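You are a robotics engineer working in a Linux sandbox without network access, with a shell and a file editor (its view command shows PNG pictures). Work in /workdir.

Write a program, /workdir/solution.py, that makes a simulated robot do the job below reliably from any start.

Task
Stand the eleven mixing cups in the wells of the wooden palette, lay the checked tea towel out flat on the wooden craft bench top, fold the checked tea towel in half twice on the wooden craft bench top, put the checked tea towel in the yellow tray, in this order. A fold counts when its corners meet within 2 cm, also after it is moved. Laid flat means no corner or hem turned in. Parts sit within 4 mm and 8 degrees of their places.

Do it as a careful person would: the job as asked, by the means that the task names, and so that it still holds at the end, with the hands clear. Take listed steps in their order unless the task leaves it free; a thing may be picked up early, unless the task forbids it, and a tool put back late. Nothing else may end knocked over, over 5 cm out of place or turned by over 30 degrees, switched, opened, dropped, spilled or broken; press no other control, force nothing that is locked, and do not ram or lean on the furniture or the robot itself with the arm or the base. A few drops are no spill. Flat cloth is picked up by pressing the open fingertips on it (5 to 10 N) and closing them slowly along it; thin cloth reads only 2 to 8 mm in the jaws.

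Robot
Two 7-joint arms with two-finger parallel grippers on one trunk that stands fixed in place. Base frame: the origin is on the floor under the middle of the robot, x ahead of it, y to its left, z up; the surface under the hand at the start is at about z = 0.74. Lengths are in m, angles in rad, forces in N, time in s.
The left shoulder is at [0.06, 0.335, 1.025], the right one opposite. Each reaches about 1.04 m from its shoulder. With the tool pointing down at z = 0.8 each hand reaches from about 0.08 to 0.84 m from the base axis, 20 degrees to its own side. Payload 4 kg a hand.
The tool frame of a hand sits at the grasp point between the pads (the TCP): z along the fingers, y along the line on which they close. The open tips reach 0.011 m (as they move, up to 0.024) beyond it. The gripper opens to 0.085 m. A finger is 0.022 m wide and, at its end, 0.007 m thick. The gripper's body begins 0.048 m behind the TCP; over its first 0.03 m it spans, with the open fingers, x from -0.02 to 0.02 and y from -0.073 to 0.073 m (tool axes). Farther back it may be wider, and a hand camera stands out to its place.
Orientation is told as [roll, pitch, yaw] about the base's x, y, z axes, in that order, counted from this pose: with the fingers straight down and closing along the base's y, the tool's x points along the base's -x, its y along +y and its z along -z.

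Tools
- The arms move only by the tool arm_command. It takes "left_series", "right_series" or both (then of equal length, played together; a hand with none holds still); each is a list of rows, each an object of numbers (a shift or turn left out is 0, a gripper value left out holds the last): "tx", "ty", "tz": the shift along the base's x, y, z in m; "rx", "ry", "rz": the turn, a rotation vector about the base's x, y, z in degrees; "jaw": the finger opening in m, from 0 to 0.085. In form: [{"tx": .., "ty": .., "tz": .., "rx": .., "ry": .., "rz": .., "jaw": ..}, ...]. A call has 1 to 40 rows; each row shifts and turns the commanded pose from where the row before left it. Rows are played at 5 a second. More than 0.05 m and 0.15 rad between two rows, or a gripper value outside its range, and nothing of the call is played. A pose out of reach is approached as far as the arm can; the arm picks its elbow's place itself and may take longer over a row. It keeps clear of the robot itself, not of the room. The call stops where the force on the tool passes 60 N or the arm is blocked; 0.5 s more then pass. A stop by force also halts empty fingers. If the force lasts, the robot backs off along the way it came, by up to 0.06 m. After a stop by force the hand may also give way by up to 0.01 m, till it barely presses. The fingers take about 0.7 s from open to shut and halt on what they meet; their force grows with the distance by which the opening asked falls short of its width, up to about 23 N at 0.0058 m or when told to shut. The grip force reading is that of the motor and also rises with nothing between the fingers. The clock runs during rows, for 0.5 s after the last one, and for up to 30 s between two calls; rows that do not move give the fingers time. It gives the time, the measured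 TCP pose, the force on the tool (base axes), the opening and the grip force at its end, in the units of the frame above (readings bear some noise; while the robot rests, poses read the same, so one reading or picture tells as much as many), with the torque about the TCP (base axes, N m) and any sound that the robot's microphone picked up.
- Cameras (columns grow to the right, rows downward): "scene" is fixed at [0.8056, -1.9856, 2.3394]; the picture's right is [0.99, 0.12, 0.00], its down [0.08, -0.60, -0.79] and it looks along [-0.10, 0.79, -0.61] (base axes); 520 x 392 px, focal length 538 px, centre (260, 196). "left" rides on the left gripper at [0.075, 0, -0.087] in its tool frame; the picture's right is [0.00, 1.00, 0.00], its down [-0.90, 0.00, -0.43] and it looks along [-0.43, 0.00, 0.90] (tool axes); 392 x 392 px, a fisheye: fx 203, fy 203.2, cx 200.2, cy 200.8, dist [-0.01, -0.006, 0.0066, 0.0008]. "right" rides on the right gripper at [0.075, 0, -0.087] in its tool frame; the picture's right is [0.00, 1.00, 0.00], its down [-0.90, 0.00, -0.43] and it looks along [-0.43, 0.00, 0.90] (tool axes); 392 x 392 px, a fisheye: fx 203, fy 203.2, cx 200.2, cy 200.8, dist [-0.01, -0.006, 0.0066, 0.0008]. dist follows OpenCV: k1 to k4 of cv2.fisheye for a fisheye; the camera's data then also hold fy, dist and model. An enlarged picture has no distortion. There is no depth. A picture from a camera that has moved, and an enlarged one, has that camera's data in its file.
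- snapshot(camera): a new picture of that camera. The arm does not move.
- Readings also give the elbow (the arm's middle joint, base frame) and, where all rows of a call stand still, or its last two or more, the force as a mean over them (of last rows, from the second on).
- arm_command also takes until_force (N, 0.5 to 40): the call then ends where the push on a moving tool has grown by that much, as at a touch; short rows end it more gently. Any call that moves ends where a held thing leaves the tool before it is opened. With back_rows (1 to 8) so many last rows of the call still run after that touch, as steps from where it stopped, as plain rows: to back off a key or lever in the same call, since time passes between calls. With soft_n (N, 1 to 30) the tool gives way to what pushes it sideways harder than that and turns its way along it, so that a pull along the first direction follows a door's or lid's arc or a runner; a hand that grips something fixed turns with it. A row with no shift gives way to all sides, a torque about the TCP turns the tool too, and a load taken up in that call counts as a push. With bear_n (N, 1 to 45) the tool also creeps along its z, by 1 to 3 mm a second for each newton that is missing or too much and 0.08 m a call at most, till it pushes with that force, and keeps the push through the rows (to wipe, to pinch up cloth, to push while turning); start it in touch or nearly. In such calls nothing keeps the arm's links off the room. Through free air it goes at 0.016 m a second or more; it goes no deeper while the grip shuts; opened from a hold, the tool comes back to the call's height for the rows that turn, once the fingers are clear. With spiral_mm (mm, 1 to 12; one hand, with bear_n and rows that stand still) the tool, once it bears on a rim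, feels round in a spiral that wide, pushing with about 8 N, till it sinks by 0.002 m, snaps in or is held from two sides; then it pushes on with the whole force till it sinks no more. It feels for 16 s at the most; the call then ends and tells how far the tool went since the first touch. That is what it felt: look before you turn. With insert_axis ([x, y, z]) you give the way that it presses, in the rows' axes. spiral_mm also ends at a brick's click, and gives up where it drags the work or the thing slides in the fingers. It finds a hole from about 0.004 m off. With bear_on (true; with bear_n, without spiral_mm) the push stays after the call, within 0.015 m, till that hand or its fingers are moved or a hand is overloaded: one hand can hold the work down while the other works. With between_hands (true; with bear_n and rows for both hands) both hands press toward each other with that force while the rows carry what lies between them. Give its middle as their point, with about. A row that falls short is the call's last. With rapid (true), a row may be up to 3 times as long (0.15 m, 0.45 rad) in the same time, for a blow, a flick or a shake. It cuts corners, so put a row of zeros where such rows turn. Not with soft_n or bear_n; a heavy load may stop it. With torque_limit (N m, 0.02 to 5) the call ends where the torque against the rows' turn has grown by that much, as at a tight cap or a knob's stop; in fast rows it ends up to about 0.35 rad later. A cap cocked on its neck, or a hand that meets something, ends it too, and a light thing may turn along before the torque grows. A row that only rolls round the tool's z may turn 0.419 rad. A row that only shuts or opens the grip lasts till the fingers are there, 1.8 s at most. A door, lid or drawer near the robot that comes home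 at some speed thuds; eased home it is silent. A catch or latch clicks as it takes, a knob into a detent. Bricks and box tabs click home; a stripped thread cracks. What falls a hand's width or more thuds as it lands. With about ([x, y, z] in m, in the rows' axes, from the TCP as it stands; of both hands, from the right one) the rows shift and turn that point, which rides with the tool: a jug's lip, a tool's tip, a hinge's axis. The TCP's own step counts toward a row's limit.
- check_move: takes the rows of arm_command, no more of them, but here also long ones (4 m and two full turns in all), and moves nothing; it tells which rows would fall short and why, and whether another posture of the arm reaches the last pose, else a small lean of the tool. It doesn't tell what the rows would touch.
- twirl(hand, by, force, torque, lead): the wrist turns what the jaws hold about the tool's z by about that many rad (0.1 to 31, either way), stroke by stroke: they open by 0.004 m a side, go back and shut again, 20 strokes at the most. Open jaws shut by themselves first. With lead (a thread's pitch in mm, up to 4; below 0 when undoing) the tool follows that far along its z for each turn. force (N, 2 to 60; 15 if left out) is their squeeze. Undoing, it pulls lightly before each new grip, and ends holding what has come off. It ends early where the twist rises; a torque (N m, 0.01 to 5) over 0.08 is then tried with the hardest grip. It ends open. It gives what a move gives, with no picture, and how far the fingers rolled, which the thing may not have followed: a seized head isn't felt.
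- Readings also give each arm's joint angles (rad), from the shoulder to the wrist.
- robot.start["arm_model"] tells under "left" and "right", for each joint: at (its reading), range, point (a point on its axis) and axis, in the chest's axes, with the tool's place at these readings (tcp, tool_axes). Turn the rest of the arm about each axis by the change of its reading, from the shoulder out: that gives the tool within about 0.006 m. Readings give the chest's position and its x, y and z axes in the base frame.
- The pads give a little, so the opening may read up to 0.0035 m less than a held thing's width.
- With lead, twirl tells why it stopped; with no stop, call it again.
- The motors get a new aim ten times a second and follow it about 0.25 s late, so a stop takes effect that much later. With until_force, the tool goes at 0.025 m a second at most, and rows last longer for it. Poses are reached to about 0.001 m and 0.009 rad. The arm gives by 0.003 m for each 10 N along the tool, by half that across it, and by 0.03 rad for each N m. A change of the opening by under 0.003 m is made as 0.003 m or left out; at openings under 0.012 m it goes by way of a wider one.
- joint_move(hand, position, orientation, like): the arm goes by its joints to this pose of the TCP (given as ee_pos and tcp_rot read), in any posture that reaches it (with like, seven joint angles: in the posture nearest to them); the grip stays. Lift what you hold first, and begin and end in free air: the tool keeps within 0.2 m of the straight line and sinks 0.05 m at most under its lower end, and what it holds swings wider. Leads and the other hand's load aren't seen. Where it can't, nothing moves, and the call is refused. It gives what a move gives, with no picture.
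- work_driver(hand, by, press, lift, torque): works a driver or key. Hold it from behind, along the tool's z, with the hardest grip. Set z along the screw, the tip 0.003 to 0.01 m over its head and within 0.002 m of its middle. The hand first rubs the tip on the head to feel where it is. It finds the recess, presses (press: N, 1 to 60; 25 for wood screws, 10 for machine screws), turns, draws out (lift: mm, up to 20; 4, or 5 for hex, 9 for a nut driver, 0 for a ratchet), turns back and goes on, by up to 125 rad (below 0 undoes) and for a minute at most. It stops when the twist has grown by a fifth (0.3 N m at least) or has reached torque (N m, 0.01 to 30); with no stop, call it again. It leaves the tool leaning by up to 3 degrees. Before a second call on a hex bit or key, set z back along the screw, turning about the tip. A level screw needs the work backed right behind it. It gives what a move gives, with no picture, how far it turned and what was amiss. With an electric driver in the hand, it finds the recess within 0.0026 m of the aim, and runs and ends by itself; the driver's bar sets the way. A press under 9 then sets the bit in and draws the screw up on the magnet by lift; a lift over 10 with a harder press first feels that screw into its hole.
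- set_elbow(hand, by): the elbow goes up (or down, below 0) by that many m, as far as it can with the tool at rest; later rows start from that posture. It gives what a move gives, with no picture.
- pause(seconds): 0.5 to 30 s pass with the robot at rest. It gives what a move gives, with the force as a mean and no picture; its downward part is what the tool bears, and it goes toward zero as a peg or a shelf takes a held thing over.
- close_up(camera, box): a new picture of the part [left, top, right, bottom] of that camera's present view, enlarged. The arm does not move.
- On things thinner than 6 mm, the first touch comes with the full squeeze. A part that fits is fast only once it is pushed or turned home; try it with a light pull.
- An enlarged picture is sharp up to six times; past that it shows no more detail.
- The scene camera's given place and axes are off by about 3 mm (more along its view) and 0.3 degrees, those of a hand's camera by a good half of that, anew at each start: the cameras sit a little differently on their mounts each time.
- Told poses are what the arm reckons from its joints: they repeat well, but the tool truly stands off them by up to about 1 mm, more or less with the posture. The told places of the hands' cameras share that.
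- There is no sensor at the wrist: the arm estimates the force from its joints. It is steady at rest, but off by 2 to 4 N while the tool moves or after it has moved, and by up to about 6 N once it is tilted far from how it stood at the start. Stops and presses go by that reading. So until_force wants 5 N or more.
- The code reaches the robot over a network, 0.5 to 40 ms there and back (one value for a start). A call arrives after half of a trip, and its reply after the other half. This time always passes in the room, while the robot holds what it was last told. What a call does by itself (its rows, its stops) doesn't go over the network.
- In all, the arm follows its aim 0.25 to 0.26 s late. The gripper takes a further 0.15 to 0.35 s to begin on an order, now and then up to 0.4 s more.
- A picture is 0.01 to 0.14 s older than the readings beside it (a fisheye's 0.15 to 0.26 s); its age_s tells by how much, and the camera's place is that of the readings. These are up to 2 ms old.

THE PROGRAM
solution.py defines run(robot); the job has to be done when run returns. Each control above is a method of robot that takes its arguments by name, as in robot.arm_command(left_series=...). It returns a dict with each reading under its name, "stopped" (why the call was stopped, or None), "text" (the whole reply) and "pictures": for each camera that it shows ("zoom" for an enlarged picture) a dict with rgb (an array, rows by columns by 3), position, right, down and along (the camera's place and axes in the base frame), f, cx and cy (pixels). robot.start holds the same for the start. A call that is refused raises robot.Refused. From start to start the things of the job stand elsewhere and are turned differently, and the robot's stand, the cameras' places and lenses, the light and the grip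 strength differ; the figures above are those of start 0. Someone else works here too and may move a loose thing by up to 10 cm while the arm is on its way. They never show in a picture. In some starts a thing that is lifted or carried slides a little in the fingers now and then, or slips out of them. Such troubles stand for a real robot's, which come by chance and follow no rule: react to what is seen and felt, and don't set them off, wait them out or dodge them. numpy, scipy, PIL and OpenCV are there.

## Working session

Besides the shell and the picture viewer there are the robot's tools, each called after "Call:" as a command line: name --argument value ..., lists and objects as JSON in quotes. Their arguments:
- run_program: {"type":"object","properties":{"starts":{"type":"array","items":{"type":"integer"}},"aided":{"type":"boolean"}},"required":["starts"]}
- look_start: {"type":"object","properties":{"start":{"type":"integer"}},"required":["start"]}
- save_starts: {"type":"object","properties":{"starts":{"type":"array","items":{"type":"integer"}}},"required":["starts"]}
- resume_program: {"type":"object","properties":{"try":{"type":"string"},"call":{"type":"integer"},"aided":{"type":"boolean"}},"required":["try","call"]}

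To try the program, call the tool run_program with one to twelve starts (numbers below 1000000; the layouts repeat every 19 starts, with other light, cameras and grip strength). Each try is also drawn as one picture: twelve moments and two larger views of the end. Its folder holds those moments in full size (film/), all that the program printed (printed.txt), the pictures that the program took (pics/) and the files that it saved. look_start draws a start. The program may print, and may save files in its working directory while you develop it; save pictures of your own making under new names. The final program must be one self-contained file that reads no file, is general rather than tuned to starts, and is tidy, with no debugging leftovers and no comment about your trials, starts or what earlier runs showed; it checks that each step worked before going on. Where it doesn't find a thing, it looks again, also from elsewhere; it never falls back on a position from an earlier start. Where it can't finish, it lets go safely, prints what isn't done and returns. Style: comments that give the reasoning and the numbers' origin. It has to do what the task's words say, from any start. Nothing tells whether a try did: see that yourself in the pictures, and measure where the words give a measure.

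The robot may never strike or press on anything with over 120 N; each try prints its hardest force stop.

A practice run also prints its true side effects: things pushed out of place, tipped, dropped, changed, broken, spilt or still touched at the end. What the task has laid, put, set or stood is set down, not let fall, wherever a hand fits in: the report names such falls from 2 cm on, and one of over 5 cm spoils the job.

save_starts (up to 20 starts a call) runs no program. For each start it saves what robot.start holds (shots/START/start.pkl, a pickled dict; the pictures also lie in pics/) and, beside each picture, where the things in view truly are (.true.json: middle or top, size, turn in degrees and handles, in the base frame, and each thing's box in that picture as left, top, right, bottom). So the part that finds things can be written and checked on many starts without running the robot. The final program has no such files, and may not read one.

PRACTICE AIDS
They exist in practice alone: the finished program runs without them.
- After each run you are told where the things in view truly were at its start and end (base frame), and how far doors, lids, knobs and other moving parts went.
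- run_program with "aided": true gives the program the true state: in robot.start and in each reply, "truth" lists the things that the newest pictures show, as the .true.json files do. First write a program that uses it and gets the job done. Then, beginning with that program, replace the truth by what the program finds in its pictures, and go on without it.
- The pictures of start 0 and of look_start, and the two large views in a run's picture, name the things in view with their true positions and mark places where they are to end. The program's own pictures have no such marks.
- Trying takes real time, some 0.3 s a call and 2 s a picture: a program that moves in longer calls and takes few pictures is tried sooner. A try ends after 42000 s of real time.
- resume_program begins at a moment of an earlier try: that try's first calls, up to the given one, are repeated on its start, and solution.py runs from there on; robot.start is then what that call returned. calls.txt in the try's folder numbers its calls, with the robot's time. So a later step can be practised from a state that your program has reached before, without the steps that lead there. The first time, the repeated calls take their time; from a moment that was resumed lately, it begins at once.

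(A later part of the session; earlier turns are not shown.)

```bash
cd /workdir; cat src/p8*
```

```text
# ----------------------------------------------------------------------------------------
# Spreading and folding
# ----------------------------------------------------------------------------------------

SMOOTHING = 0.07  # rolls out a hem that is tucked under by half of that
FOLD_DRAG = 0.10  # how much further the hands go than the hanging halves are long
PACKET_SIZE = (TOWEL_LENGTH / 2, TOWEL_WIDTH / 2)
FLAT_MISFIT = 0.18  # at a corner; one with its very tip turned in has 0.28 or more
CORNER_GAP = 0.0175  # the 2 cm allowed, less the error of measuring it
TIME_LIMIT = 2400   # s; the job takes about 850 s, and folding afresh 350 s more


def lies_flat(view, misfit):
    """Whether all of the towel shows, each corner has its pattern and each hem its full length."""
    if not view.is_open:
        return False
    points = np.array([corner.point for corner in view.outer_corners])
    sides = np.sort(np.linalg.norm(np.roll(points, -1, axis=0) - points, axis=1))
    short = np.max(np.repeat([TOWEL_WIDTH, TOWEL_LENGTH], 2) - sides)
    log('sides', view.share, sides, [round(corner.misfit, 2) for corner in view.outer_corners])  # DEV
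    return short < misfit / 20 and max(corner.misfit for corner in view.outer_corners) < misfit


def first_in_reach(hands, options):
    """The first set of grips that the hands can take."""
    return next(filter(hands.can_pinch, options), None)


def hem_grips(hem):
    """The ways to take a hem's ends with the arms uncrossed. For a hem that runs away from the
    robot, the arm on its side of the lane has the most room at the near end."""
    chord, middle = hem.ends[0].point - hem.ends[1].point, hem.ends[0].point + hem.ends[1].point
    order = 1 if chord[1] - 0.3 * np.sign(middle[1]) * chord[0] > 0 else -1
    # A short stretch ends before the corner, so that its second end needs no inset.
    insets = CORNER_INSET, np.clip(hem.length - CORNER_INSET - LEAST_SPAN, 0, CORNER_INSET)
    for step in (order, -order):
        grips = [Grip.on_corner(*hold) for hold in zip(HANDS, hem.ends[::step], insets[::step])]
        apart = grips[0].point - grips[1].point
        if apart[1] > -0.3 * hem.length and np.linalg.norm(apart) > LEAST_SPAN - 0.005:
            yield grips


def way_to_lay(grips):
    """The way that leaves the same side of the towel up, so that the held hem falls forward."""
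    left, right = grips
    return 1 if cross(left.point - right.point, left.inward + right.inward) > 0 else -1


def lay_by_hem(hands, hem, grips, over_edge=False):
    """Hung by one hem, the towel falls open, and it is then drawn on to the bench. All of it
    comes to lie flat but for the hem in the hands."""
    left, right = grips
    way = 1 if over_edge else way_to_lay(grips)
    span = max(np.linalg.norm(left.point - right.point) - 0.004, LEAST_SPAN)
    # Where the hands hold only a part of the hem, the rest needs room beyond its second end.
    rest_side = np.sign((hem.ends[1].point - hem.ends[0].point) @ (left.point - right.point))
    hands.track = hands.lane.place(TOWEL_WIDTH)[1] - rest_side * hem.flat * (TOWEL_LENGTH - hem.length) / 3
    log('== by hem', round(span,3), way, [(g.opening, g.flap) for g in grips])  # DEV
    hands.pinch(grips)
    if left.flap and right.flap:
        hands.hang(way, span)
    else:  # a crumpled end may hide any length of hem
        span = hands.stretch(way)
    depth = TOWEL_WIDTH if span > TOWEL_WIDTH - 0.02 else TOWEL_LENGTH
    if over_edge:
        hands.draw_over_edge(span, depth)
    beyond = depth / 2 + SMOOTHING - max(left.flap, right.flap)
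    hands.lay(way, span, depth, hands.lane.place(depth)[0] + way * beyond)


def lay_afresh(hands, view, misses, mendings):
    """Lay the towel by its best hem within reach, or after a miss by the next best; returns
    whether there is one. If it lay flat but for a corner, it goes over the bench's edge. A
    picture does not tell to which side a tip is turned in, so the sides take turns."""
    options = [(hem, grips) for hem in view.hems[misses % 3:] for grips in hem_grips(hem)]
    if view.is_open:
        options.sort(key=lambda option: (not view.is_whole(option[0]),
                                         way_to_lay(option[1]) != (-1) ** mendings))
    for hem, grips in options:
        if hands.can_pinch(grips):
            lay_by_hem(hands, hem, grips, view.is_open and view.is_whole(hem))
            return True
    return False


def smooth(hands, view, flat):
    """Slide a nearly flat towel by the hem that lies best, so that the opposite one trails and
    rolls out; unlike a pinch, this leaves no crease. Returns whether it could be done."""
    if view.share < 0.62:
        return False
    for hem in view.hems:
        if not hem.flat or abs(hem.ends[0].hems[0][1]) < 0.9:
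            continue
        breadth, depth = (TOWEL_LENGTH, TOWEL_WIDTH)[::1 if hem.length > 6.2 * CHECK else -1]
        along, across = hem.ends[0].hems
        square = np.array([[0, np.sign(along[1])], [np.sign(across[0]), 0]])
        goal = hands.lane.place(depth) - np.array([breadth, depth]) / 2 @ square
        if hem.length < breadth - 0.01:  # it must be laid again, which is easiest where it is
            goal[1] = hem.ends[0].point[1]
        pull = (hem.ends[0].point - goal) @ square[1]
        if flat and pull < 0:
            continue
        if not flat:
            goal -= max(SMOOTHING - 0.01 - pull, 0) * square[1]
        along = unit(hem.ends[1].point - hem.ends[0].point)
        turn = np.transpose([along, unit(across - across @ along * along)]) @ square
        grips = first_in_reach(hands, (
            [replace(grip, travel=goal + (grip.point - hem.ends[0].point) @ turn - grip.point)
             for grip in grips] for grips in hem_grips(hem)))
        if grips and goal[0] > hands.lane.edge_x:
            log('== smooth', round(hem.length/CHECK,1), goal - hem.ends[0].point)  # DEV
            shifts = np.array([grip.travel for grip in grips])
            hands.slide(grips, shifts / 2 - 0.025 * square[0], shifts)
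            return True
    return False


def take_heap(hands, view, misses):
    """By the tip that most likely is a corner, or after a miss by the next best."""
    def merit(tip):
        jut = tip.point - view.centre
        trailed = 0 if untouched else -jut @ hands.drawn
        return 0.3 * tip.real - 0.15 * tip.misfit + np.linalg.norm(jut) + trailed

    log('== unravel', misses)  # DEV
    # The heap as it was found hides its corners up to 6 cm in from its tips. A narrow pinch
    # takes only the top layer, so that the rest can fall open, but it may miss.
    untouched = hands.drawn is None
    opening = PLEAT_OPENING + 0.015 * (misses % 2)
    if not untouched and not misses: opening = dev_choice('tipw')  # DEV
    options = [[Grip.on_tip(hand, tip, unit(view.centre - tip.point), 0.09 if untouched else 0.05, opening)]
               for tip in sorted(view.corners, key=merit, reverse=True)
               for hand in (HANDS if tip.point[1] > view.centre[1] else HANDS[::-1])]
    grips = first_in_reach(hands, options[misses % 6 // 2 * 2:] + options)
    if not grips:
        raise Trouble("no tip of the towel is within reach")
    hands.rest(OTHER[grips[0].hand])
    hands.pinch(grips)


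def unravel(hands):
    """Make the towel in one hand show a hem. Its lowest point is a corner, and stretched
    between the hand and that corner it drops two more corners, with their hems. If it hangs
    too short for two hands, it is put down, to be taken by that corner next."""
    (first,) = hands.held
    start, end = hands.trail(first)
    try:
        tips = hands.look((start + end) / 2, 0.33).corners
    except OutOfSight:
        tips = []
    tips.sort(key=lambda tip: tip.point @ unit(end - start) - 0.05 * tip.real)
    options = [Grip.on_tip(OTHER[first], tip, tip.inward, 0.055 - 0.01 * tip.real) for tip in tips[:2]]
    grips = first_in_reach(hands, ([grip] for grip in options if np.linalg.norm(
        at_height(grip.point, BENCH_Z) - hands.tip(first)) > LEAST_SPAN))
    if grips:
        hands.pinch(grips)
        hands.track = hands.lane.middle[1]
        hands.lay(1, hands.stretch(1), TOWEL_WIDTH, hands.lane.middle[0] + 0.13)
    else:
        log('== short', len(tips))  # DEV
        hands.rest(OTHER[first])
        hands.put_down(first)


def recover(hands):
    """After a failed step, free the hands. Returns whether the towel had to be put down."""
    for hand in sorted(hands.held, key=hands.arms.opening):
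        if hands.arms.opening(hand) < 0.0005 or len(hands.held) == 2 or hands.tip(hand)[2] < BENCH_Z + 0.05:
            hands.let_go([hand])
    hanging = list(hands.held)
    for hand in hanging:
        hands.rest(OTHER[hand])
        hands.put_down(hand)
    for hand in filter(hands.arms.is_flipped, HANDS):
        log('FLIPPED', hand)  # DEV
        hands.arms.go_home(hand)
    return bool(hanging)


def spread(hands):
    """Get the towel flat and into its place, and return the view of it."""
    misses = slides = mendings = 0
    pressed = False
    while hands.arms.time < TIME_LIMIT and misses < 12:
        try:
            if recover(hands):
                misses = 0
            view = hands.look()
            raised = [corner for corner in view.corners
                      if corner.real and view.shortfall(corner.point) > 0.0045]
            if view.is_open and raised and not pressed:
                pressed = True
                for corner in raised:
                    hands.press_tip(corner)
                continue
            # The very tip of a corner may keep a crease that no laying takes out.
            flat = lies_flat(view, FLAT_MISFIT + np.interp(mendings, [0, 5, 8], [0, 0.07, 0.2]))
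            if flat:
                depth = sum(view.box.size) - view.box.leftward[1]
                if np.linalg.norm(view.centre - hands.lane.place(depth)) < 0.03 or slides > 2:
                    return view
            else: dev_budget()  # DEV
            slides += 1
            if (flat or slides <= 1 + view.is_open) and smooth(hands, view, flat):
                continue
            slides, pressed = 0, False
            if not lay_afresh(hands, view, misses, mendings):
                take_heap(hands, view, misses)
                unravel(hands)
            misses, mendings = 0, mendings + view.is_open
        except Trouble as trouble:
            report(trouble)
            misses += 1
    raise Trouble("the towel does not lie flat")


def strip_place(lane):
    """Where the middle of the first fold belongs: clear of the bench's edge and the board, and
    no further to the right than the left hand can bring the corners in the second fold."""
    return np.array([max(lane.edge_x + 0.035, 0.385), max(lane.right_y + 0.033 + TOWEL_WIDTH / 2, -0.04)])


def fold_once(hands, sheet):
    """Lift the towel by its short centre line, so that its halves hang against each other, and
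    lay them down together towards the robot. No hem is touched, and the pinched ridge becomes
    the fold. Returns the strip's top layer."""
    ends = np.array([sheet.find((TOWEL_LENGTH / 2, across)) for across in (0.04, TOWEL_WIDTH - 0.04)])
    way, hanging = direction(180), TOWEL_LENGTH / 2 - 0.4 * PLEAT_OPENING
    end = strip_place(hands.lane) - 0.017 * way  # the ridge tips forwards by that much
    start = end - (hanging + FOLD_DRAG) * way
    log('== fold 1', round(sheet.view.box.angle), (1000 * (ends - sheet.view.box.centre) @ sheet.axes[0]).round())  # DEV
    # It is turned square where both arms have reach to spare.
    line, turning = ends.mean(axis=0), end - 0.12 * way
    lifting = [(line + (0.15 + 0.85 * share) * (turning - line), hanging + 0.035, 0, share)
               for share in np.linspace(0, 1, 5)] + [(start, hanging + 0.035, 10)]
    # The way sets out shallow, so that the hems are brushed backwards as they touch and do not buckle.
    laying = [(start + 0.02 * way, hanging + 0.006, 10), (start + 0.08 * way, hanging - 0.025, 10),
              (end - 0.05 * way, 0.03), (end - 0.03 * way, 0.018), (end, 0.018)]
    ridge = hands.plan_ridge(ends, PLEAT_OPENING, way, lifting + laying)
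    hands.pinch(ridge.grips)
    hands.carry(ridge, lifting)
    hands.carry(ridge, laying)
    hands.leave(ridge)
    # The far half lies on top. Counted from its other end, a hem's pattern is reversed.
    senses = [np.sign(direction(bearing(axis) + ridge.turn) @ (-1, 1)) for axis in sheet.axes]
    return replace(sheet, stripes=sheet.stripes * senses, size=sheet.size / (2, 1))


def slanted(point, height, heading, lean, towards, opening=0.0):
    """The pose whose fingers lean towards a bearing, with the tip of the one on the left of the
    heading at a point, and its lowest edge at a height over the bench."""
    axes = tool_axes(tool_pose(np.zeros(3), heading, lean, towards))
    edge = np.abs(axes[2, :2]) @ (FINGER_WIDTH / 2, FINGER_THICKNESS)
    tip = (0.0, -opening / 2, tip_length(opening))
    return tool_pose(at_height(point, BENCH_Z + height + edge), heading, lean, towards, tip)


class PageTurn:
    """The second fold. A pinch from above would shift the two layers against each other, so the
    hands take the strip's left edge by its faces and turn it over like a page."""

    def __init__(self, hands, view):
        self.hands, self.arms = hands, hands.arms
        self.near_left, self.far_left = view.square_corner(-1, 1), view.square_corner(1, 1)
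        self.grips = {"left": self.far_left + (-0.026, -0.034), "right": self.near_left + (0.028, -0.024)}
        # The grips' mirror images, less what the cloth gains as it falls out of the jaws.
        self.goals = {"left": view.square_corner(1, -1) + (-0.032, 0.039),
                      "right": view.square_corner(-1, -1) + (0.014, 0.024)}
        log('== fold 2', self.near_left, self.far_left, view.square_corner(-1, -1), view.square_corner(1, -1))  # DEV

    def raised(self, height):
        """The right hand's pose with the near left corner off the bench."""
        return slanted(self.grips["right"] - (0.008, 0), height, 90, 35, 0)

    def take_loop(self):
        """The first fold is a loop 1 cm high, so that one slanting finger gets under it."""
        arms, opening = self.arms, 0.03

        def wedge(back, width, height=0.0005):
            lower_tip = self.grips["right"] - (back + width * direction(35)[0], 0)
            return slanted(lower_tip, height, 90, 35, 0, width)

        waiting = slanted(self.near_left + (0.12, 0.06), 0.07, 20, 40, -90, 0.06)
        arms.move({"left": waiting, "right": wedge(0.016, opening, 0.06)},
                  jaw={"left": 0.06, "right": opening}, rapid=True)
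        arms.raise_elbow("left", 0.025)  # the slanting hand brings it further out than any other step
        arms.move({"right": [wedge(0.016, opening), wedge(0, opening)]}, step=0.008)
        for width in (0.6 * opening, 0.2 * opening):  # the lower finger stays on the bench
            arms.move({"right": wedge(0, width + 0.0024)}, jaw=width)
        arms.set_jaws(["right"], 0, 0)
        arms.move({"right": self.raised(0.041)}, step=0.012)
        log('  loop', arms.opening('right')); hand_shot(arms, 'left', 'lift', (100, 130, 340, 370))  # DEV
        self.hands.check_hold(0.0013, ["right"])

    def take_corners(self):
        """Only right below the other hand is the edge off the bench. There the left hand puts a
        finger in, and with that finger's low side ahead it ploughs along to the far corners."""
        arms, grip = self.arms, self.grips["left"]
        inside = self.near_left + (0.025, -0.034)
        entry = [slanted(inside + shift, height, 42, 45, -95, 0.06) for shift, height in (
            ((0.03, 0.074), 0.03), ((0.004, 0.046), 0.002), ((0.0, 0.0), 0.002))]
        arms.move({"left": entry[:2]}, step=0.02)
        arms.move({"left": entry[2]}, step=0.01)
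        hand_shot(arms, 'left', 'in', (90, 130, 330, 370)); log('  in', arms.force('left'), arms.force('right'))  # DEV
        first = inside + 0.055 * unit(grip - inside)
        arms.move({"left": slanted(first, 0.002, 15, 50, -90, 0.045), "right": self.raised(0.024)},
                  jaw={"left": [0.055, 0.05, 0.045]}, step=0.008)
        arms.move({"left": [slanted(grip - (back, 0), 0.002, heading, 50, -90, 0.03)
                            for back, heading in ((0.034, 10), (0.0, 0))]},
                  jaw=[0.04, 0.035, 0.03], step=0.008)
        hand_shot(arms, 'left', 'end', (90, 130, 330, 370))  # DEV
        widths = np.linspace(0.03, 0, 5)
        arms.move({"left": [slanted(grip, 0.002, 0, 50, -90, width) for width in widths]}, jaw=widths[1:])
        arms.set_jaws(["left"], 0)
        hand_shot(arms, 'left', 'shut', (90, 130, 330, 370)); log('  corners', [arms.opening(h) for h in HANDS]); log_towel()  # DEV
        self.hands.check_hold(0.0013, HANDS)

    def turn_over(self):
        """The arc stays well under the page's width, or it would pull the lower half along. The
        right hand rolls round with the fold, and the left one ends as far over as it reaches."""
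        def on_arc(hand, share):
            return self.grips[hand] + share * (self.goals[hand] - self.grips[hand])

        paths = {hand: [] for hand in HANDS}
        for share, height, left_lean, right_lean, right_heading in (
                (0.12, 0.045, 42, 25, 55), (0.5, 0.10, 20, 5, 0), (0.85, 0.055, 3, 5, -63), (1, 0.011, -5, 5, -90)):
            poses = [slanted(on_arc("left", share), height, 0, left_lean + more, -90) for more in range(0, 25, 5)]
            paths["left"].append(next((pose for pose in poses if in_reach("left", pose)), poses[-1]))
            paths["right"].append(slanted(on_arc("right", share), height + 0.005, right_heading, right_lean, 0))
        self.arms.move(paths, step=0.016)
        hand_shot(self.arms, 'left', 'over', (60, 80, 340, 360)); log('  over', [self.arms.opening(h) for h in HANDS], [self.arms.force(h) for h in HANDS]); log_towel()  # DEV

    def leave(self):
        """Each hand is drawn off outwards, which lays down the cloth that stood in its jaws."""
        arms = self.arms
        arms.set_jaws(HANDS, 0.016)
        left = arms.aim["left"] + (0, 0, 0, 0, -6, 0)  # it leans, being at the end of its reach
        arms.move({"left": [shifted(left, y=-0.028, z=0.012), shifted(left, y=-0.033, z=0.1)],
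                   "right": [shifted(arms.aim["right"], x=-0.035, z=0.012),
                             shifted(arms.aim["right"], x=-0.04, z=0.1)]}, step=0.012)
        arms.shift(["left"], y=0.15, z=0.1)
        self.hands.rest("left")

    def back_out(self):
        """After a miss, each hand draws its fingers out the way they point, the left one first."""
        arms = self.arms
        for hand in HANDS:
            back = shifted(arms.aim[hand], *-0.06 * tool_axes(arms.aim[hand])[:, 2])
            arms.move({hand: [shifted(arms.aim[hand], z=0.006)] * 4 + [back]},
                      jaw=max(arms.opening(hand), 0.016), step=0.01)
            arms.shift([hand], y=0.1 * (hand == "left"), z=0.06)
        self.hands.rest("left")


def fold_again(hands, strip):
    """Check the first fold and make the second. Returns the packet's top layer."""
    middle = strip_place(hands.lane) + (TOWEL_LENGTH / 4, 0)
    for _ in range(3):
        strip = strip.seen_in(hands.look(middle, 0.33, CLOTH_Z + LAYER))
        if not strip.fills_its_size() or strip.least_gap() > CORNER_GAP:
            raise Trouble("the corners of the first fold do not meet")
        if np.linalg.norm(strip.view.centre - middle) > 0.03 or abs(strip.axes[1, 0]) > 0.14:
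            raise Trouble("the once folded towel is out of its place")
        turn = PageTurn(hands, strip.view)
        try:
            turn.take_loop()
            turn.take_corners()
            turn.turn_over()
        except Trouble as trouble:
            report(trouble)
            turn.back_out()
            continue
        turn.leave()
        # The corner that is now on top is the one diagonally opposite to the strip's.
        packet = replace(strip, stripes=-strip.stripes, size=strip.size / (1, 2))
        return packet.seen_in(hands.look(middle - (0, TOWEL_WIDTH / 4), 0.3, CLOTH_Z + 3 * LAYER))
    raise Trouble("the hands do not get hold of the folded edge")


def put_in_tray(hands, view):
    """Take the folded towel by its last fold and draw it low over the rim of the tray, which
    stands next to it: if it hung, its inner layers could slide out. That fold is a loop 2 cm
    high, and tilted fingers get under it and over it, where a pinch would shift the layers."""
    way, extent = view.box.leftward
    edge, tilt, opening = view.box.centre + extent / 2 * way, 35, 0.03
    log('== carry')  # DEV
    cosine, sine = direction(tilt)

    def wedge(depth, width, height=0.0):
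        """The station with the upper fingertips this far in from the edge, the lower ones on the bench."""
        return edge - (depth - width / 2 * cosine) * way, height + (FINGER_THICKNESS + width / 2) * sine, tilt

    depth = dev_choice('depth3')
    taking = [wedge(0.012, opening, 0.06), wedge(0.012, opening),
              *(wedge(depth, share * opening) for share in (1.0, 0.65, 0.3))]
    end = hands.lane.tray.centre + (PACKET_SIZE[1] / 2 - 0.02) * way
    # Upright hands slacken the upper layers, which then ride on the lowest one.
    drawing = [(taking[-1][0], 0.016, 0), (edge, 0.05, 0), (end - 0.08 * way, 0.05, -5),
               (end - 0.02 * way, 0.03, -15), (end, 0.019, -15)]
    ends = edge + (PACKET_SIZE[0] / 2 - 0.033) * np.outer([1, -1], direction(bearing(way) - 90))
    ridge = hands.plan_ridge(ends, opening, way, taking + drawing)
    hands.clamp(ridge, taking)
    hands.carry(ridge, drawing[:3]); hand_shot(hands.arms, 'left', 'over', (70, 100, 330, 360)); drawing = drawing[3:]  # DEV
    hands.carry(ridge, drawing)
    hands.leave(ridge)
```

```bash
cd /workdir; cat src/p9*; cat dev/y3.py; cat dev/hooks.py; cat dev/build.py
```

```text
# ----------------------------------------------------------------------------------------
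# The job
# ----------------------------------------------------------------------------------------

STEPS = STAND, SPREAD, FOLD, PUT_AWAY = ("stand the cups in the wells", "lay the towel out flat",
                                         "fold the towel twice", "put the towel in the tray")
LANE_WIDTH = TOWEL_LENGTH + 0.12  # at first there may be as little as 0.26 m


class TowelJob:
    """The tray is slid aside to make room for the flat towel, and put back afterwards."""

    def __init__(self, eyes, board, edge_x, done):
        self.eyes, self.done = eyes, done
        eyes.arms.move({"right": resting_pose("right", 90)}, rapid=True)
        tray, _ = find_tray(eyes)
        self.lane = Lane(edge_x, board.corners[:, 1].max(), tray)
        self.hands = ClothHands(eyes, self.lane)
        self.tray_home = tray
        # In the second fold the slanting left hand needs 0.14 m beside the towel.
        left_y = max(self.lane.right_y + LANE_WIDTH, strip_place(self.lane)[1] + TOWEL_WIDTH / 2 + 0.14)
        spare = max(left_y + TRAY_SIZE[1] / 2 - tray.centre[1], 0)
        self.tray_aside = Rectangle(tray.centre + [0, spare], 0.0, TRAY_SIZE)

    def may_start_afresh(self):
        return self.eyes.arms.time < TIME_LIMIT - 500

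    def move_tray(self, goal):
        recover(self.hands)
        self.hands.rest("right")
        tray, _ = find_tray(self.eyes, self.lane.tray.centre)
        self.lane.tray = slide_tray(self.eyes, tray, goal)

    def check_folds(self, packet):
        """A fold that is amiss cannot be mended. Only if there is no time to spread the towel
        afresh is it put away as it is."""
        self.done.discard(FOLD)
        log('RESULT est', round(1000 * packet.corner_gap(), 1))  # DEV
        if packet.fills_its_size() and packet.corner_gap() < CORNER_GAP:
            self.done.add(FOLD)
        elif self.may_start_afresh():
            raise Trouble("the corners of the folded towel do not meet")

    def check_in_tray(self, packet):
        tray = self.lane.tray
        packet = packet.seen_in(self.hands.look(tray.centre, 0.3, TRAY_FLOOR_Z + 4 * LAYER))
        log('in tray by', tray.outside(packet.view.edge).max())  # DEV
        self.check_folds(packet)
        if tray.outside(packet.view.edge).max() > 0:
            raise Trouble("the towel is not all in the tray")

    def put_away(self, packet):
        view = packet.view
        beside = [view.box.centre[0], view.edge[:, 1].max() + 0.09 + TRAY_SIZE[1] / 2]
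        self.move_tray(Rectangle(np.array(beside), 0.0, TRAY_SIZE))
        for _ in range(3):
            view = self.hands.look(view.centre, 0.3, CLOTH_Z + 3 * LAYER)
            self.check_folds(packet.seen_in(view))
            try:
                put_in_tray(self.hands, view)
                break
            except Slipped as trouble:
                report(trouble)
                recover(self.hands)
        self.check_in_tray(packet)
        self.move_tray(self.tray_home)
        self.check_in_tray(packet)
        self.done.add(PUT_AWAY)

    def attempt(self):
        self.done -= {SPREAD, FOLD}
        self.move_tray(self.tray_aside)
        view = spread(self.hands)
        log('FLAT')  # DEV
        if lies_flat(view, FLAT_MISFIT + 0.07):
            self.done.add(SPREAD)
        packet = fold_again(self.hands, fold_once(self.hands, TopLayer.of_flat(view)))
        self.check_folds(packet)
        self.put_away(packet)

    def do(self):
        for _ in range(10):
            try:
                self.attempt()
                return
            except Trouble as trouble:
                if not self.may_start_afresh():
                    print(f"Leaving the towel, because {trouble}.")
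                    break
                report(trouble)
        self.done.discard(FOLD)
        self.move_tray(self.tray_home)


def withdraw(arms):
    """Set down whatever a hand may still hold, let go and clear the bench."""
    for hand in HANDS:
        try:
            if arms.opening(hand) > 0.0005 and arms.readings[f"{hand}_gripper_force"] > 5:
                height = arms.aim[hand][2] - BENCH_Z - tip_length(0.0)
                arms.shift([hand], z=0.01 - height, until_force=8)
                arms.set_jaws([hand], arms.opening(hand) + 0.012)
            arms.shift([hand], z=max(BENCH_Z + 0.2 - arms.aim[hand][2], 0.0))
        except Trouble as trouble:
            print(f"The {hand} hand stays where it is, because {trouble}.")


def run(robot):
    eyes = Eyes(Arms(robot))
    done = set()
    try:
        for hand in reversed(HANDS):
            eyes.arms.go_home(hand)
            eyes.balance(hand)
        eyes.arms.move({"left": resting_pose("left")}, rapid=True)
        cups = CupJob(eyes)
        cups.do()
        dev_cups_result(eyes, cups)  # DEV
        done.add(STAND)
        towel = TowelJob(eyes, cups.board, cups.edge_x, done)
        DEV['towel'] = towel  # DEV
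        towel.do()
        towel.hands.rest("left")
        done.discard(STAND)
        cups.do()  # the swinging towel may have brushed one
        dev_cups_result(eyes, cups)  # DEV
        done.add(STAND)
    except Trouble as trouble:
        print(f"Stopping, because {trouble}.")
        log('STOP', trouble)  # DEV
        withdraw(eyes.arms)
    for step in STEPS:
        print(f"{'Done' if step in done else 'NOT done'}: {step}.")

_run=run
def run(robot):
    import traceback
    DEV['budget']=BUDGET
    try:
        _run(robot); log('JOB END')
        while _time.time()-_T0<BUDGET-2200 and DEV['t']<1500: DEV['towel'].do()
    except OutOfTime: log('END budget')
    except Exception: log('CRASH',traceback.format_exc()); raise
BUDGET=6500
_least_gap=TopLayer.least_gap
def _lg(self):
    g=_least_gap(self)
    return min(g,0.017) if g<0.024 else g
TopLayer.least_gap=_lg
# ---- dev hooks ----
import time as _time, pickle as _pickle
_T0=_time.time(); _LOG=open('log.txt','a',buffering=1); DEV=dict(t=0,calls=0,truth=[],n=0)
np.set_printoptions(precision=4,suppress=True,linewidth=200,legacy='1.25')
def log(*a):
    print(f"[{DEV['calls']} {DEV['t']:.0f}s {_time.time()-_T0:.0f}r]",*[round(x,4) if isinstance(x,float) else x for x in a],file=_LOG)
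def dev_call(c,args,r):
    DEV['calls']+=1; DEV['t']=r.get('t',DEV['t'])
    if r.get('truth'): DEV['truth']=r['truth']
    x=[f'{k}: {v}' for k,v in r.items() if 'out of reach' in k or 'fall short' in k or 'sound' in k or 'hear' in k]
    if r.get('left_elbow',[0,0])[1]>max(DEV.get('el',0)+0.02,0.40): DEV['el']=r['left_elbow'][1]; log('  ELBOW y',DEV['el'])
    if r['stopped'] or x and c!='set_elbow': log('  !!',c,(r['stopped'] or '')[:110],*[s[:200] for s in x])
def true_thing(name):
    return next((t for t in DEV['truth'] if name in t['name']),None)
def log_towel(tag=''):
    t=true_thing('tea towel')
    if t: log('  TRUE',tag,t['own_corners'],t['lies_open'],t['top_z'])
def dump(tag,**data):
    DEV['n']+=1; _pickle.dump(dict(data,truth=DEV['truth']),open(f"d{DEV['n']:03d}_{tag}.pkl",'wb'))
def show(tag,view,lines=(),texts=()):
    DEV['n']+=1; im=view.rgb[...,::-1].copy()
    px=lambda p: np.round((np.asarray(p)[...,:2]-view.low)[...,::-1]/view.cell).astype(np.int32)
    for pts,col in lines: cv2.polylines(im,[px(pts)],False,col,1,cv2.LINE_AA)
    for p,s in texts:
        for col,th in(((0,0,0),3),((255,255,255),1)): cv2.putText(im,s,tuple(int(v) for v in np.minimum(px(p)+4,[im.shape[1]-8*len(s),im.shape[0]-3])),0,0.45,col,th)
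    cv2.imwrite(f"v{DEV['n']:03d}_{tag}_{DEV['calls']}.jpg",im)
def scene_shot(arms,p,r=0.3):
    try: scene_shot_(arms,p,r)
    except Exception as e: log('no scene shot',repr(e)[:60])
def scene_shot_(arms,p,r=0.3):
    if 'sc' not in DEV: DEV['sc']=arms.robot.start['pictures'].get('scene') or arms.call('snapshot',camera='scene')['pictures']['scene']
    c=DEV['sc']; u,v=project(c,p); w=c['f']*r/camera_coordinates(c,p)[2]
    rep=arms.call('close_up',camera='scene',box=[float(x) for x in(max(0,u-w*1.3),max(0,v-w),min(520,u+w*1.3),min(392,v+w))])
    DEV['n']+=1; cv2.imwrite(f"v{DEV['n']:03d}_scene_{DEV['calls']}.jpg",rep['pictures']['zoom']['rgb'][...,::-1])
def hand_shot(arms,h,tag,box=(110,130,290,310)):
    rep=arms.call('close_up',camera=h,box=np.clip(box,0,392).tolist())
    DEV['n']+=1; cv2.imwrite(f"v{DEV['n']:03d}_{tag}_{DEV['calls']}.jpg",rep['pictures']['zoom']['rgb'][...,::-1])
def dev_towel(view,pictures,lane,tag='towel'):
    dump(tag,pictures=pictures,low=view.low,high=view.xy[-1,-1],edge_x=lane.edge_x); DEV['n']-=1
    C=view.corners; t=true_thing('tea towel')
    L=[([k.point+0.02*k.hems[0],k.point,k.point+0.02*k.hems[1]],(0,160,0) if k.real else (0,255,255)) for k in C]
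    L+=[([e.point+0.006*e.hems[1] for e in h.ends],(255,128,0)) for h in view.hems]
    if t: L+=[([np.array(q[:2])+0.004*direction(a) for a in range(0,361,45)],(255,0,0)) for q in t['own_corners']]
    show(tag,view,L,[(k.point,f'{k.stripes.count(1)}:{k.misfit:.2f}') for k in C if k.misfit<0.45])
    log('look',[(k.point.round(3).tolist(),k.stripes.count(1),round(k.misfit,2)) for k in C if k.misfit<0.45],'hems',list({(id(h.ends[0])):round(h.length/CHECK,1) for h in view.hems[::-1]}.values())); log_towel()
import os as _os
START=int(__import__('re').findall(r'start(\d+)',_os.getcwd())[0]) if 'start' in _os.getcwd() else -1
RNG=np.random.default_rng(abs(START))
class OutOfTime(Exception): pass
def dev_budget():
    if _time.time()-_T0>DEV.get('budget',1e9): raise OutOfTime()
def true_cups(): return [t for t in DEV['truth'] if 'mixing' in t['name']]
def dev_true_cup(cup):
    T=sorted(true_cups(),key=lambda t:np.linalg.norm(t['centre']-cup.centre))
    if T: log('  ERR',((cup.centre-T[0]['centre'])*1000).round(1),round(cup.tilt),T[0]['tilt'])
def dev_gap(view,body,box):
    t=true_thing('tea towel'); g=None
    if t:
        C=np.array(t['own_corners']); D=np.linalg.norm(C[:,None]-C,axis=-1)*1000; g=np.sort(D[np.triu_indices(4,1)]).round()[[0,1] if view.share>0.4 else [0,2,5]]
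    log('RESULT',g,'share',round(view.share,3),'body',(body*1000).round(),'box',(box*1000).round())
def dev_cups_result(eyes,cups):
    if not DEV['truth']: return log('CUPS done')
    eyes.snapshot('right'); tp=true_thing('palette')
    W=well_centres(Rectangle(np.array(tp['centre'][:2]),tp['yaw'],PALETTE_SIZE) if tp else cups.palette); T=true_cups()
    log('CUPS',len(T),bool(tp),max(np.linalg.norm(t['centre'][:2]-W,axis=1).min() for t in T),sorted({t['centre'][2] for t in T}),max(t['tilt'] for t in T))
def both_shots(arms,tag):
    for h in HANDS: hand_shot(arms,h,tag,(100,120,300,320))
    log_towel(tag)
OPT=dict(over=[0.03,0.037],depth3=[0.03,0.04],tipw=[0.04,0.055])
def dev_choice(k):
    o=OPT[k]; v=o[RNG.integers(len(o))]
    if len(o)>1: log('  VARIANT',k,v)
    return v
import sys,glob
parts=[open(f).read().strip('\n') for f in sorted(glob.glob('/workdir/src/p*.py'))]
s='\n\n\n'.join(parts)+'\n'
if sys.argv[1:]==['final']:
    s=''.join(l for l in s.splitlines(True) if not l.rstrip().endswith('# DEV'))
else:
    open('/workdir/dev/sol.py','w').write(s+open('/workdir/dev/hooks.py').read().replace("open('log.txt','a',buffering=1)","__import__('sys').stdout"))
    s+=open('/workdir/dev/hooks.py').read()+''.join(open(f).read() for f in sys.argv[1:])
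compile(s,'solution.py','exec')
open('/workdir/solution.py','w').write(s)
```

```bash
cd /workdir; cat src/p0* src/p1* src/p2*
```

```text
"""Stand eleven mixing cups in a palette, then spread, fold and put away a tea towel.

Everything is found with the two hand cameras: the scene camera stands somewhere else at
each start and may see next to nothing. Their pictures are projected onto level planes of
known height, which gives metric top views without any depth.

Lengths are in m, forces in N and angles in degrees, unless a comment says otherwise.
"""
import itertools
from dataclasses import dataclass, replace
from functools import cached_property

import cv2
import numpy as np
from scipy import ndimage
from scipy.optimize import least_squares, minimize
from scipy.spatial.transform import Rotation

HANDS = ("left", "right")
SIDE = {"left": 1, "right": -1}
OTHER = {"left": "right", "right": "left"}
UP = np.array([0.0, 0.0, 1.0])
BENCH_Z = 0.74  # from the robot's data sheet


class Trouble(Exception):
    """A step did not go as planned; the caller may look again and retry."""


class Slipped(Trouble):
    """What a hand held has left its fingers."""


class OutOfSight(Trouble):
    """A picture does not show what it was taken for."""


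def report(trouble):
    print(f"Trying again, because {trouble}.")
    log('TROUBLE', trouble)  # DEV


def unit(vector):
    vector = np.asarray(vector, float)
    return vector / max(np.linalg.norm(vector), 1e-12)


def direction(angle):
    """The level unit vector at this angle from the base's x."""
    return np.array([np.cos(np.radians(angle)), np.sin(np.radians(angle))])


def bearing(vector):
    return float(np.degrees(np.arctan2(vector[1], vector[0])))


def wrap(angle, about=0.0, period=360.0):
    """The equivalent of an angle that lies nearest to `about`."""
    return about + (angle - about + period / 2) % period - period / 2


def cross(a, b):
    return a[0] * b[1] - a[1] * b[0]


def at_height(xy, z):
    xy = np.asarray(xy, float)[..., :2]
    return np.concatenate([xy, np.full(xy.shape[:-1] + (1,), z)], axis=-1)


def climb(score, start, steps):
    """The parameters near `start` at which a score is highest; `steps` are the first strides."""
    simplex = np.vstack([np.zeros(len(steps)), np.eye(len(steps))])
    best = minimize(lambda x: -score(start + x * steps), simplex[0], method="Nelder-Mead",
                    options={"initial_simplex": simplex, "xatol": 0.03, "fatol": 1.0})
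    return start + best.x * steps
# ----------------------------------------------------------------------------------------
# Arms
#
# A pose is [x, y, z, heading, lean about x, lean about y] of the TCP. With no lean the
# fingers point down, the camera sits towards the heading and the jaws close across it.
# The heading is never wrapped, so a path cannot wind the wrist the wrong way round.
# ----------------------------------------------------------------------------------------

SHOULDER = {hand: np.array([0.06, 0.335 * SIDE[hand], 1.025]) for hand in HANDS}
UPPER_ARM, FOREARM, WRIST_TO_TCP = 0.421, 0.314, 0.310  # between the arm model's joints
WRIST_SPANS = 0.265, 0.722  # shoulder to wrist; the elbow's range allows 0.244 to 0.735
FINGER_WIDTH, FINGER_THICKNESS, JAW_MAX = 0.022, 0.007, 0.085
CAMERA_IN_TOOL = np.array([0.075, 0.0, -0.087])
ROW_KEYS = ("tx", "ty", "tz", "rx", "ry", "rz")
ROW_SHIFT, ROW_TURN, CALL_ROWS = 0.04, 8.3, 40  # inside arm_command's limits


def tip_length(opening):
    """How far the fingertips reach beyond the TCP: they swing on an arc, fitted to the
    data sheet's 0.024 m when shut and 0.011 m when open."""
    return 0.024 - 0.055 + np.sqrt(0.055 ** 2 - (opening / 2 - 0.007) ** 2)


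SHUT_TIP = (0.0, 0.0, tip_length(0.0))


def tool_axes(pose):
    lean = Rotation.from_rotvec([pose[4], pose[5], 0.0], degrees=True)
    turn = Rotation.from_euler("z", pose[3], degrees=True)
    return (lean * turn).as_matrix() @ np.diag([1.0, -1.0, -1.0])


def tool_pose(point, heading, lean=0.0, towards=None, offset=(0.0, 0.0, 0.0)):
    """The pose that puts `offset` (tool frame) at `point`, with the fingers swung by `lean`
    from straight down towards a bearing (by default the heading)."""
    x, y = lean * direction(heading if towards is None else towards)
    pose = np.array([0.0, 0.0, 0.0, heading, y, -x])
    pose[:3] = np.asarray(point, float) - tool_axes(pose) @ np.asarray(offset, float)
    return pose


def pose_of(position, axes, near_heading):
    """The pose that has these tool axes."""
    up = -axes[:, 2]
    lean = unit([-up[1], up[0], 0.0]) * np.arccos(np.clip(up[2], -1.0, 1.0))
    heading = bearing(Rotation.from_rotvec(-lean).apply(axes[:, 0]))
    return np.array([*position, wrap(heading, near_heading), *np.degrees(lean[:2])])


def shifted(pose, x=0.0, y=0.0, z=0.0):
    return pose + np.array([x, y, z, 0.0, 0.0, 0.0])


def azimuth(hand, point):
    """The heading at which the last joint is in the middle of its range."""
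    return bearing(np.asarray(point)[:2] - SHOULDER[hand][:2])


def wrist_offset(hand, pose):
    return pose[:3] - WRIST_TO_TCP * tool_axes(pose)[:, 2] - SHOULDER[hand]


def elbow_offset(wrist):
    """Where the elbow is when it points upward; both as seen from the shoulder."""
    span, along = np.linalg.norm(wrist), unit(wrist)
    cosine = min((UPPER_ARM ** 2 + span ** 2 - FOREARM ** 2) / (2 * UPPER_ARM * span), 1.0)
    return UPPER_ARM * (cosine * along + np.sqrt(1 - cosine ** 2) * unit(UP - along[2] * along))


def wrist_angles(hand, pose):
    """With the elbow up: how far the wrist is bent, and how far its last joint is turned."""
    wrist = wrist_offset(hand, pose)
    x, y, z = unit(wrist - elbow_offset(wrist)) @ tool_axes(pose)
    return bearing((z, np.hypot(x, y))), wrap(bearing((x, y)), pose[3] - azimuth(hand, pose))


def in_reach(hand, pose):
    """Whether elbow and wrist stay short of their ends; the wrist's is at 117 degrees."""
    span = np.linalg.norm(wrist_offset(hand, pose))
    return WRIST_SPANS[0] < span < WRIST_SPANS[1] and wrist_angles(hand, pose)[0] < 109


def clearance(poses):
    """The gap between the two arms, whose own guard lets the cameras touch. Each arm is a
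    chain of balls of 0.045 m radius; the one for the camera reaches 0.095 m from the axis."""
    balls = []
    for hand, pose in poses.items():
        wrist = wrist_offset(hand, pose)
        palm, camera = pose[:3] + [[0.0, 0.0, -0.05], [0.05, 0.0, -0.1]] @ tool_axes(pose).T
        joints = [palm, SHOULDER[hand] + wrist, SHOULDER[hand] + elbow_offset(wrist), SHOULDER[hand]]
        balls.append(np.vstack([camera, *(np.linspace(a, b, 12) for a, b in zip(joints, joints[1:]))]))
    return np.linalg.norm(balls[0][:, None] - balls[1], axis=-1).min() - 2 * 0.045


def drawn_in(hand, pose):
    """The nearest pose that the elbow's range allows: the straight way between two poses in
    reach may leave it."""
    wrist = wrist_offset(hand, pose)
    return shifted(pose, *(unit(wrist) * np.clip(np.linalg.norm(wrist), *WRIST_SPANS) - wrist))


def reaching_pose(hand, point, heading, offset):
    """A pose in free air, leaning away from the shoulder no more than the reach demands."""
    for lean in sorted(range(-40, 65, 5), key=abs):
        pose = tool_pose(point, heading, lean, azimuth(hand, point), offset)
        if in_reach(hand, pose):
            return pose
    raise Trouble(f"the {hand} hand cannot reach {np.round(point, 2)}")


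class Arms:
    """Absolute moves on top of arm_command's relative rows."""

    def __init__(self, robot):
        self.robot = robot
        self.readings = robot.start
        self.aim = {}      # the commanded pose, which the robot does not tell
        self.samples = {}  # how many readings that estimate rests on
        self.still = True
        if "t" not in self.readings: self.readings = robot.pause(seconds=0.5)  # DEV
        for hand in HANDS:
            self.resync(hand, 0.0)

    def call(self, control, **arguments):
        try:
            reply = getattr(self.robot, control)(**arguments)
        except self.robot.Refused as refusal:
            raise Trouble(f"{control} was refused: {refusal}") from refusal
        if "t" in reply:
            self.readings, self.still = reply, control == "pause"
        dev_call(control, arguments, reply)  # DEV
        return reply

    @property
    def time(self):
        return self.readings["t"]

    def opening(self, hand):
        return self.readings[f"{hand}_gripper_width"]

    def force(self, hand):
        return np.array(self.readings[f"{hand}_wrist_force"])

    def pose(self, hand, near_heading=None):
        """The measured pose."""
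        told = Rotation.from_euler("xyz", self.readings[f"{hand}_tcp_rot"]).as_matrix()
        return pose_of(self.readings[f"{hand}_ee_pos"], told @ np.diag([-1.0, 1.0, -1.0]),
                       self.aim[hand][3] if near_heading is None else near_heading)

    def resync(self, hand, near_heading=None):
        self.aim[hand] = self.pose(hand, near_heading)
        self.samples[hand] = 0

    def rows(self, paths, shift, turn):
        """Rows through the hands' waypoints, in step, and the pose that each row aims at."""
        aims = {hand: [self.aim[hand]] for hand in paths}
        for waypoints in zip(*(np.atleast_2d(path) for path in paths.values())):
            legs = [goal - aims[hand][-1] for hand, goal in zip(paths, waypoints)]
            need = max(max(np.linalg.norm(leg[:3]) / shift,
                           (abs(leg[3]) + np.linalg.norm(leg[4:])) / turn) for leg in legs)
            for hand, goal in zip(paths, waypoints):
                poses = np.linspace(aims[hand][-1], goal, int(need) + 2)[1:]
                aims[hand].extend(drawn_in(hand, pose) for pose in poses)
        rows = {hand: [] for hand in paths}
        for hand, poses in aims.items():
            for a, b in zip(poses, poses[1:]):
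                swing = Rotation.from_matrix(tool_axes(b) @ tool_axes(a).T)
                values = [*(b - a)[:3], *swing.as_rotvec(degrees=True)]
                rows[hand].append(dict(zip(ROW_KEYS, map(float, values))))
        return rows, aims

    def can_move(self, paths):
        rows, _ = self.rows(paths, 0.3, 45.0)
        reply = self.call("check_move", **{f"{hand}_series": rows[hand] for hand in paths})
        return not any("would fall short" in key for key in reply)

    def move(self, paths, jaw=(), step=ROW_SHIFT, rapid=False, **options):
        """Take each hand through its waypoints. Returns False if until_force ended the
        move, and raises Trouble if anything else kept a hand from arriving."""
        # Rapid rows turn no faster than others, since that would swing the elbow out.
        rows, aims = self.rows(paths, 2.5 * step if rapid else step, ROW_TURN)
        if rapid:
            options["rapid"] = True
            for hand in paths:
                self.raise_elbow(hand)
        for hand in paths:
            widths = jaw.get(hand, ()) if isinstance(jaw, dict) else jaw
            for row, width in zip(rows[hand], np.atleast_1d(widths)):
                row["jaw"] = float(width)
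        for first in range(0, len(next(iter(rows.values()))), CALL_ROWS):
            part = {f"{hand}_series": rows[hand][first:first + CALL_ROWS] for hand in paths}
            reply = self.call("arm_command", **part, **options)
            why = reply["stopped"] or next((f"{key}: {reply[key]}" for key in reply
                                            if "out of reach" in key), None)
            if why:
                for hand in paths:
                    passed = np.array(aims[hand][first:first + CALL_ROWS + 1])[:, 3]
                    self.resync(hand, (passed.min() + passed.max()) / 2)
                if "as much as was asked" in why:
                    return False
                raise (Slipped if "left the tool" in why else Trouble)(why)
        for hand in paths:
            if "bear_n" in options:  # the tool has crept off the path
                self.samples[hand] = 0
            # Readings scatter by 1 mm about the commanded pose, so they are averaged.
            goal = aims[hand][-1]
            self.samples[hand] = min(self.samples[hand] + 1, 6)
            self.aim[hand] = goal + (self.pose(hand, goal[3]) - goal) / self.samples[hand]
        return True

    def raise_elbow(self, hand, tolerance=0.08):
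        """The elbow drifts as the arm picks its own posture, and a wall may stand 0.2 m beside it."""
        upright = SHOULDER[hand] + elbow_offset(wrist_offset(hand, self.pose(hand)))
        if np.linalg.norm(self.readings[f"{hand}_elbow"] - upright) > tolerance:
            log('  elbow', hand, self.readings[f"{hand}_elbow"] - upright)  # DEV
            self.call("set_elbow", hand=hand, by=0.1)

    def shift(self, hands, x=0.0, y=0.0, z=0.0, **options):
        return self.move({hand: shifted(self.aim[hand], x, y, z) for hand in hands}, **options)

    def set_jaws(self, hands, *widths, **options):
        """One standing row for each of the widths."""
        rows = [{"jaw": float(width)} for width in widths]
        reply = self.call("arm_command", **{f"{hand}_series": rows for hand in hands}, **options)
        if options or reply["stopped"]:
            for hand in hands:
                self.resync(hand)

    def settle(self):
        """Pictures are 0.25 s old, and that long before a move ends the hand is still under way."""
        if not self.still:
            self.call("pause", seconds=0.7)

    def is_flipped(self, hand):
        """Whether the wrist has bent through straight, which turns its range round."""
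        return np.cos(self.readings[f"{hand}_joint angles"][4]) < -0.5

    def go_home(self, hand):
        """Into a known posture, elbow up and every rolling joint near the middle of its
        range: the arms may start with the wrist wound almost to either of its ends."""
        self.call("joint_move", hand=hand, position=[0.42, 0.335 * SIDE[hand], 1.08],
                  orientation=[0.0, 0.0, np.pi], like=[0.0, 0.2, 0.0, 1.6, 0.0, 1.3, 0.0])
        self.resync(hand, 0.0)
# ----------------------------------------------------------------------------------------
# Cameras and top views
# ----------------------------------------------------------------------------------------

WOOD_COLOUR = np.array([0.10, 0.18])  # the bench's redness and yellowness, if grey has none


def camera_coordinates(picture, points):
    offset = np.asarray(points, float) - picture["position"]
    return offset @ picture["right"], offset @ picture["down"], offset @ picture["along"]


def project(picture, points):
    """Pixel (column, row) of points in the base frame."""
    x, y, z = camera_coordinates(picture, points)
    if picture.get("model") == "fisheye":
        radius = np.hypot(x, y) + 1e-12
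        angle = np.arctan2(radius, z)
        scale = angle * np.polyval([*picture["dist"][::-1], 1.0], angle ** 2) / radius
    else:
        scale = 1.0 / np.maximum(z, 1e-6)
    return np.stack([picture["cx"] + picture["f"] * x * scale,
                     picture["cy"] + picture.get("fy", picture["f"]) * y * scale], axis=-1)


def along_ray(eye, points, z):
    """Where the lines of sight to these points pass a height."""
    return eye + (points - eye) * (eye[2] - z) / (eye[2] - points[..., 2:])


def colours(rgb, cast, blur=0.8):
    """Redness log(R/G), yellowness log(G/B) and log brightness. Ratios are the same in sun
    and shade, and a camera's colour cast only adds a constant to them."""
    logs = np.log(cv2.GaussianBlur(rgb.astype(np.float32), (0, 0), blur) + 4.0)
    ratios = -np.diff(logs) - np.float32(cast)
    return ratios[..., 0], ratios[..., 1], logs.max(axis=-1)


def disc(radius):
    size = 2 * max(1, round(radius)) + 1
    return cv2.getStructuringElement(cv2.MORPH_ELLIPSE, (size, size))


def opened(mask, radius):
    return cv2.morphologyEx(mask.astype(np.uint8), cv2.MORPH_OPEN, disc(radius)) > 0


def closed(mask, radius):
    return cv2.morphologyEx(mask.astype(np.uint8), cv2.MORPH_CLOSE, disc(radius)) > 0


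def largest_part(mask, weight=None):
    """The connected part of a mask that is biggest, or that holds most of `weight`."""
    labels, count = ndimage.label(mask)
    sizes = ndimage.sum(mask if weight is None else weight, labels, range(1, count + 1))
    return labels == 1 + np.argmax(sizes) if count else mask


class TopView:
    """Hand camera pictures projected onto a level plane: rows run along x, columns along y.
    Where pictures overlap, the later one wins."""

    def __init__(self, pictures, low, high, z, cell):
        self.low, self.z, self.cell = np.asarray(low, float), z, cell
        self.eye = np.asarray(pictures[-1]["position"])
        axes = [np.arange(a, b, cell) for a, b in zip(low, high)]
        self.xy = np.stack(np.meshgrid(*axes, indexing="ij"), axis=-1)
        points = at_height(self.xy, z)
        self.rgb = np.zeros(points.shape, np.uint8)
        self.seen = np.zeros(points.shape[:2], bool)
        for picture in pictures:
            pixels = project(picture, points).astype(np.float32)
            x, y, along = camera_coordinates(picture, points)
            # The hand's own fingers begin 7 degrees below the lens axis, and the fisheye's
            # image circle ends 59 degrees from it.
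            good = (y < 0.12 * along) & (np.hypot(x, y) < 1.65 * along)
            good &= np.all((pixels >= 0) & (pixels <= picture["rgb"].shape[0] - 1), axis=-1)
            self.rgb[good] = cv2.remap(picture["rgb"], pixels, None, cv2.INTER_LINEAR)[good]
            self.seen |= good
        self.redness, self.yellowness, self.brightness = colours(self.rgb, pictures[-1]["cast"])

    def sample(self, layer, xy):
        """A layer's values at points of the plane."""
        index = np.moveaxis((np.asarray(xy) - self.low) / self.cell, -1, 0)
        return ndimage.map_coordinates(layer, index, output=float, order=1, mode="nearest")

    def outline(self, mask):
        """The longest outline in a mask, counter-clockwise, a point for each cell."""
        contours, _ = cv2.findContours(mask.astype(np.uint8), cv2.RETR_EXTERNAL,
                                       cv2.CHAIN_APPROX_NONE)
        return self.low + self.cell * max(contours, key=len)[:, 0, ::-1]

    def area(self, mask):
        return np.count_nonzero(mask) * self.cell ** 2

    def at_level(self, xy, z):
        """Where something that shows at a point of this plane is, if its height is z."""
        return along_ray(self.eye, at_height(xy, self.z), z)[..., :2]


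class Eyes:
    """The hand cameras."""

    def __init__(self, arms):
        self.arms = arms
        self.mount_error = {hand: np.zeros(3) for hand in HANDS}  # in the tool frame
        self.cast = {hand: np.zeros(2) for hand in HANDS}
        self.last = {}  # each camera's last snapshot, and the pose that it was taken at

    def balance(self, hand):
        """Find the colour cast, of up to 0.1, while the hand looks down on the bench: most of
        what is a little red and yellow there is the bench itself."""
        x, y = self.arms.pose(hand)[:2]
        view = TopView([self.snapshot(hand)], (x - 0.05, y - 0.4), (x + 0.4, y + 0.4), BENCH_Z, 0.004)
        warm = view.seen & (view.redness > 0) & (view.yellowness > 0.1) & (view.yellowness < 0.45)
        self.cast[hand] += np.median([view.redness[warm], view.yellowness[warm]], axis=1) - WOOD_COLOUR
        log('cast', hand, self.cast[hand])  # DEV

    def corrected(self, hand, picture):
        error = tool_axes(self.arms.pose(hand)) @ self.mount_error[hand]
        return dict(picture, position=np.asarray(picture["position"]) - error, cast=self.cast[hand])

    def snapshot(self, hand):
        self.arms.settle()
        picture = self.corrected(hand, self.arms.call("snapshot", camera=hand)["pictures"][hand])
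        self.last[hand] = picture, self.arms.pose(hand)
        return picture

    def close_up(self, hand, low, high, z):
        """An enlarged picture of a level rectangle. The camera rides on the tool, so any
        earlier snapshot tells where in the present view that lies."""
        self.arms.settle()
        (picture, then), now = self.last[hand], self.arms.pose(hand)
        corners = at_height(list(itertools.product(*zip(low, high))), z)
        in_tool = (corners - now[:3]) @ tool_axes(now)
        pixels = project(picture, then[:3] + in_tool @ tool_axes(then).T)
        size = picture["rgb"].shape[0]
        first = np.clip(pixels.min(axis=0), 0, size - 20)
        last = np.clip(pixels.max(axis=0), first + 20, size)
        reply = self.arms.call("close_up", camera=hand, box=[*first.tolist(), *last.tolist()])
        return self.corrected(hand, reply["pictures"]["zoom"])

    def tiles(self, hand, low, high, z, count=2):
        """Close-ups that cover a level rectangle in count x count parts."""
        size = np.subtract(high, low) / count
        return [self.close_up(hand, low + size * tile, low + size * tile + size, z)
                for tile in itertools.product(range(count), repeat=2)]


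def viewing_pose(hand, xy, height, heading=0.0):
    """The pose with the camera this high above a point of the bench. With the fingers down
    it sees 31 degrees to either side along the heading, and far more across it."""
    return reaching_pose(hand, at_height(xy, BENCH_Z + height), heading, CAMERA_IN_TOOL)


def resting_pose(hand, heading=0.0):
    """Out of the other hand's way and sight."""
    return tool_pose([0.42, 0.34 if hand == "left" else -0.42, 1.03], heading)
```

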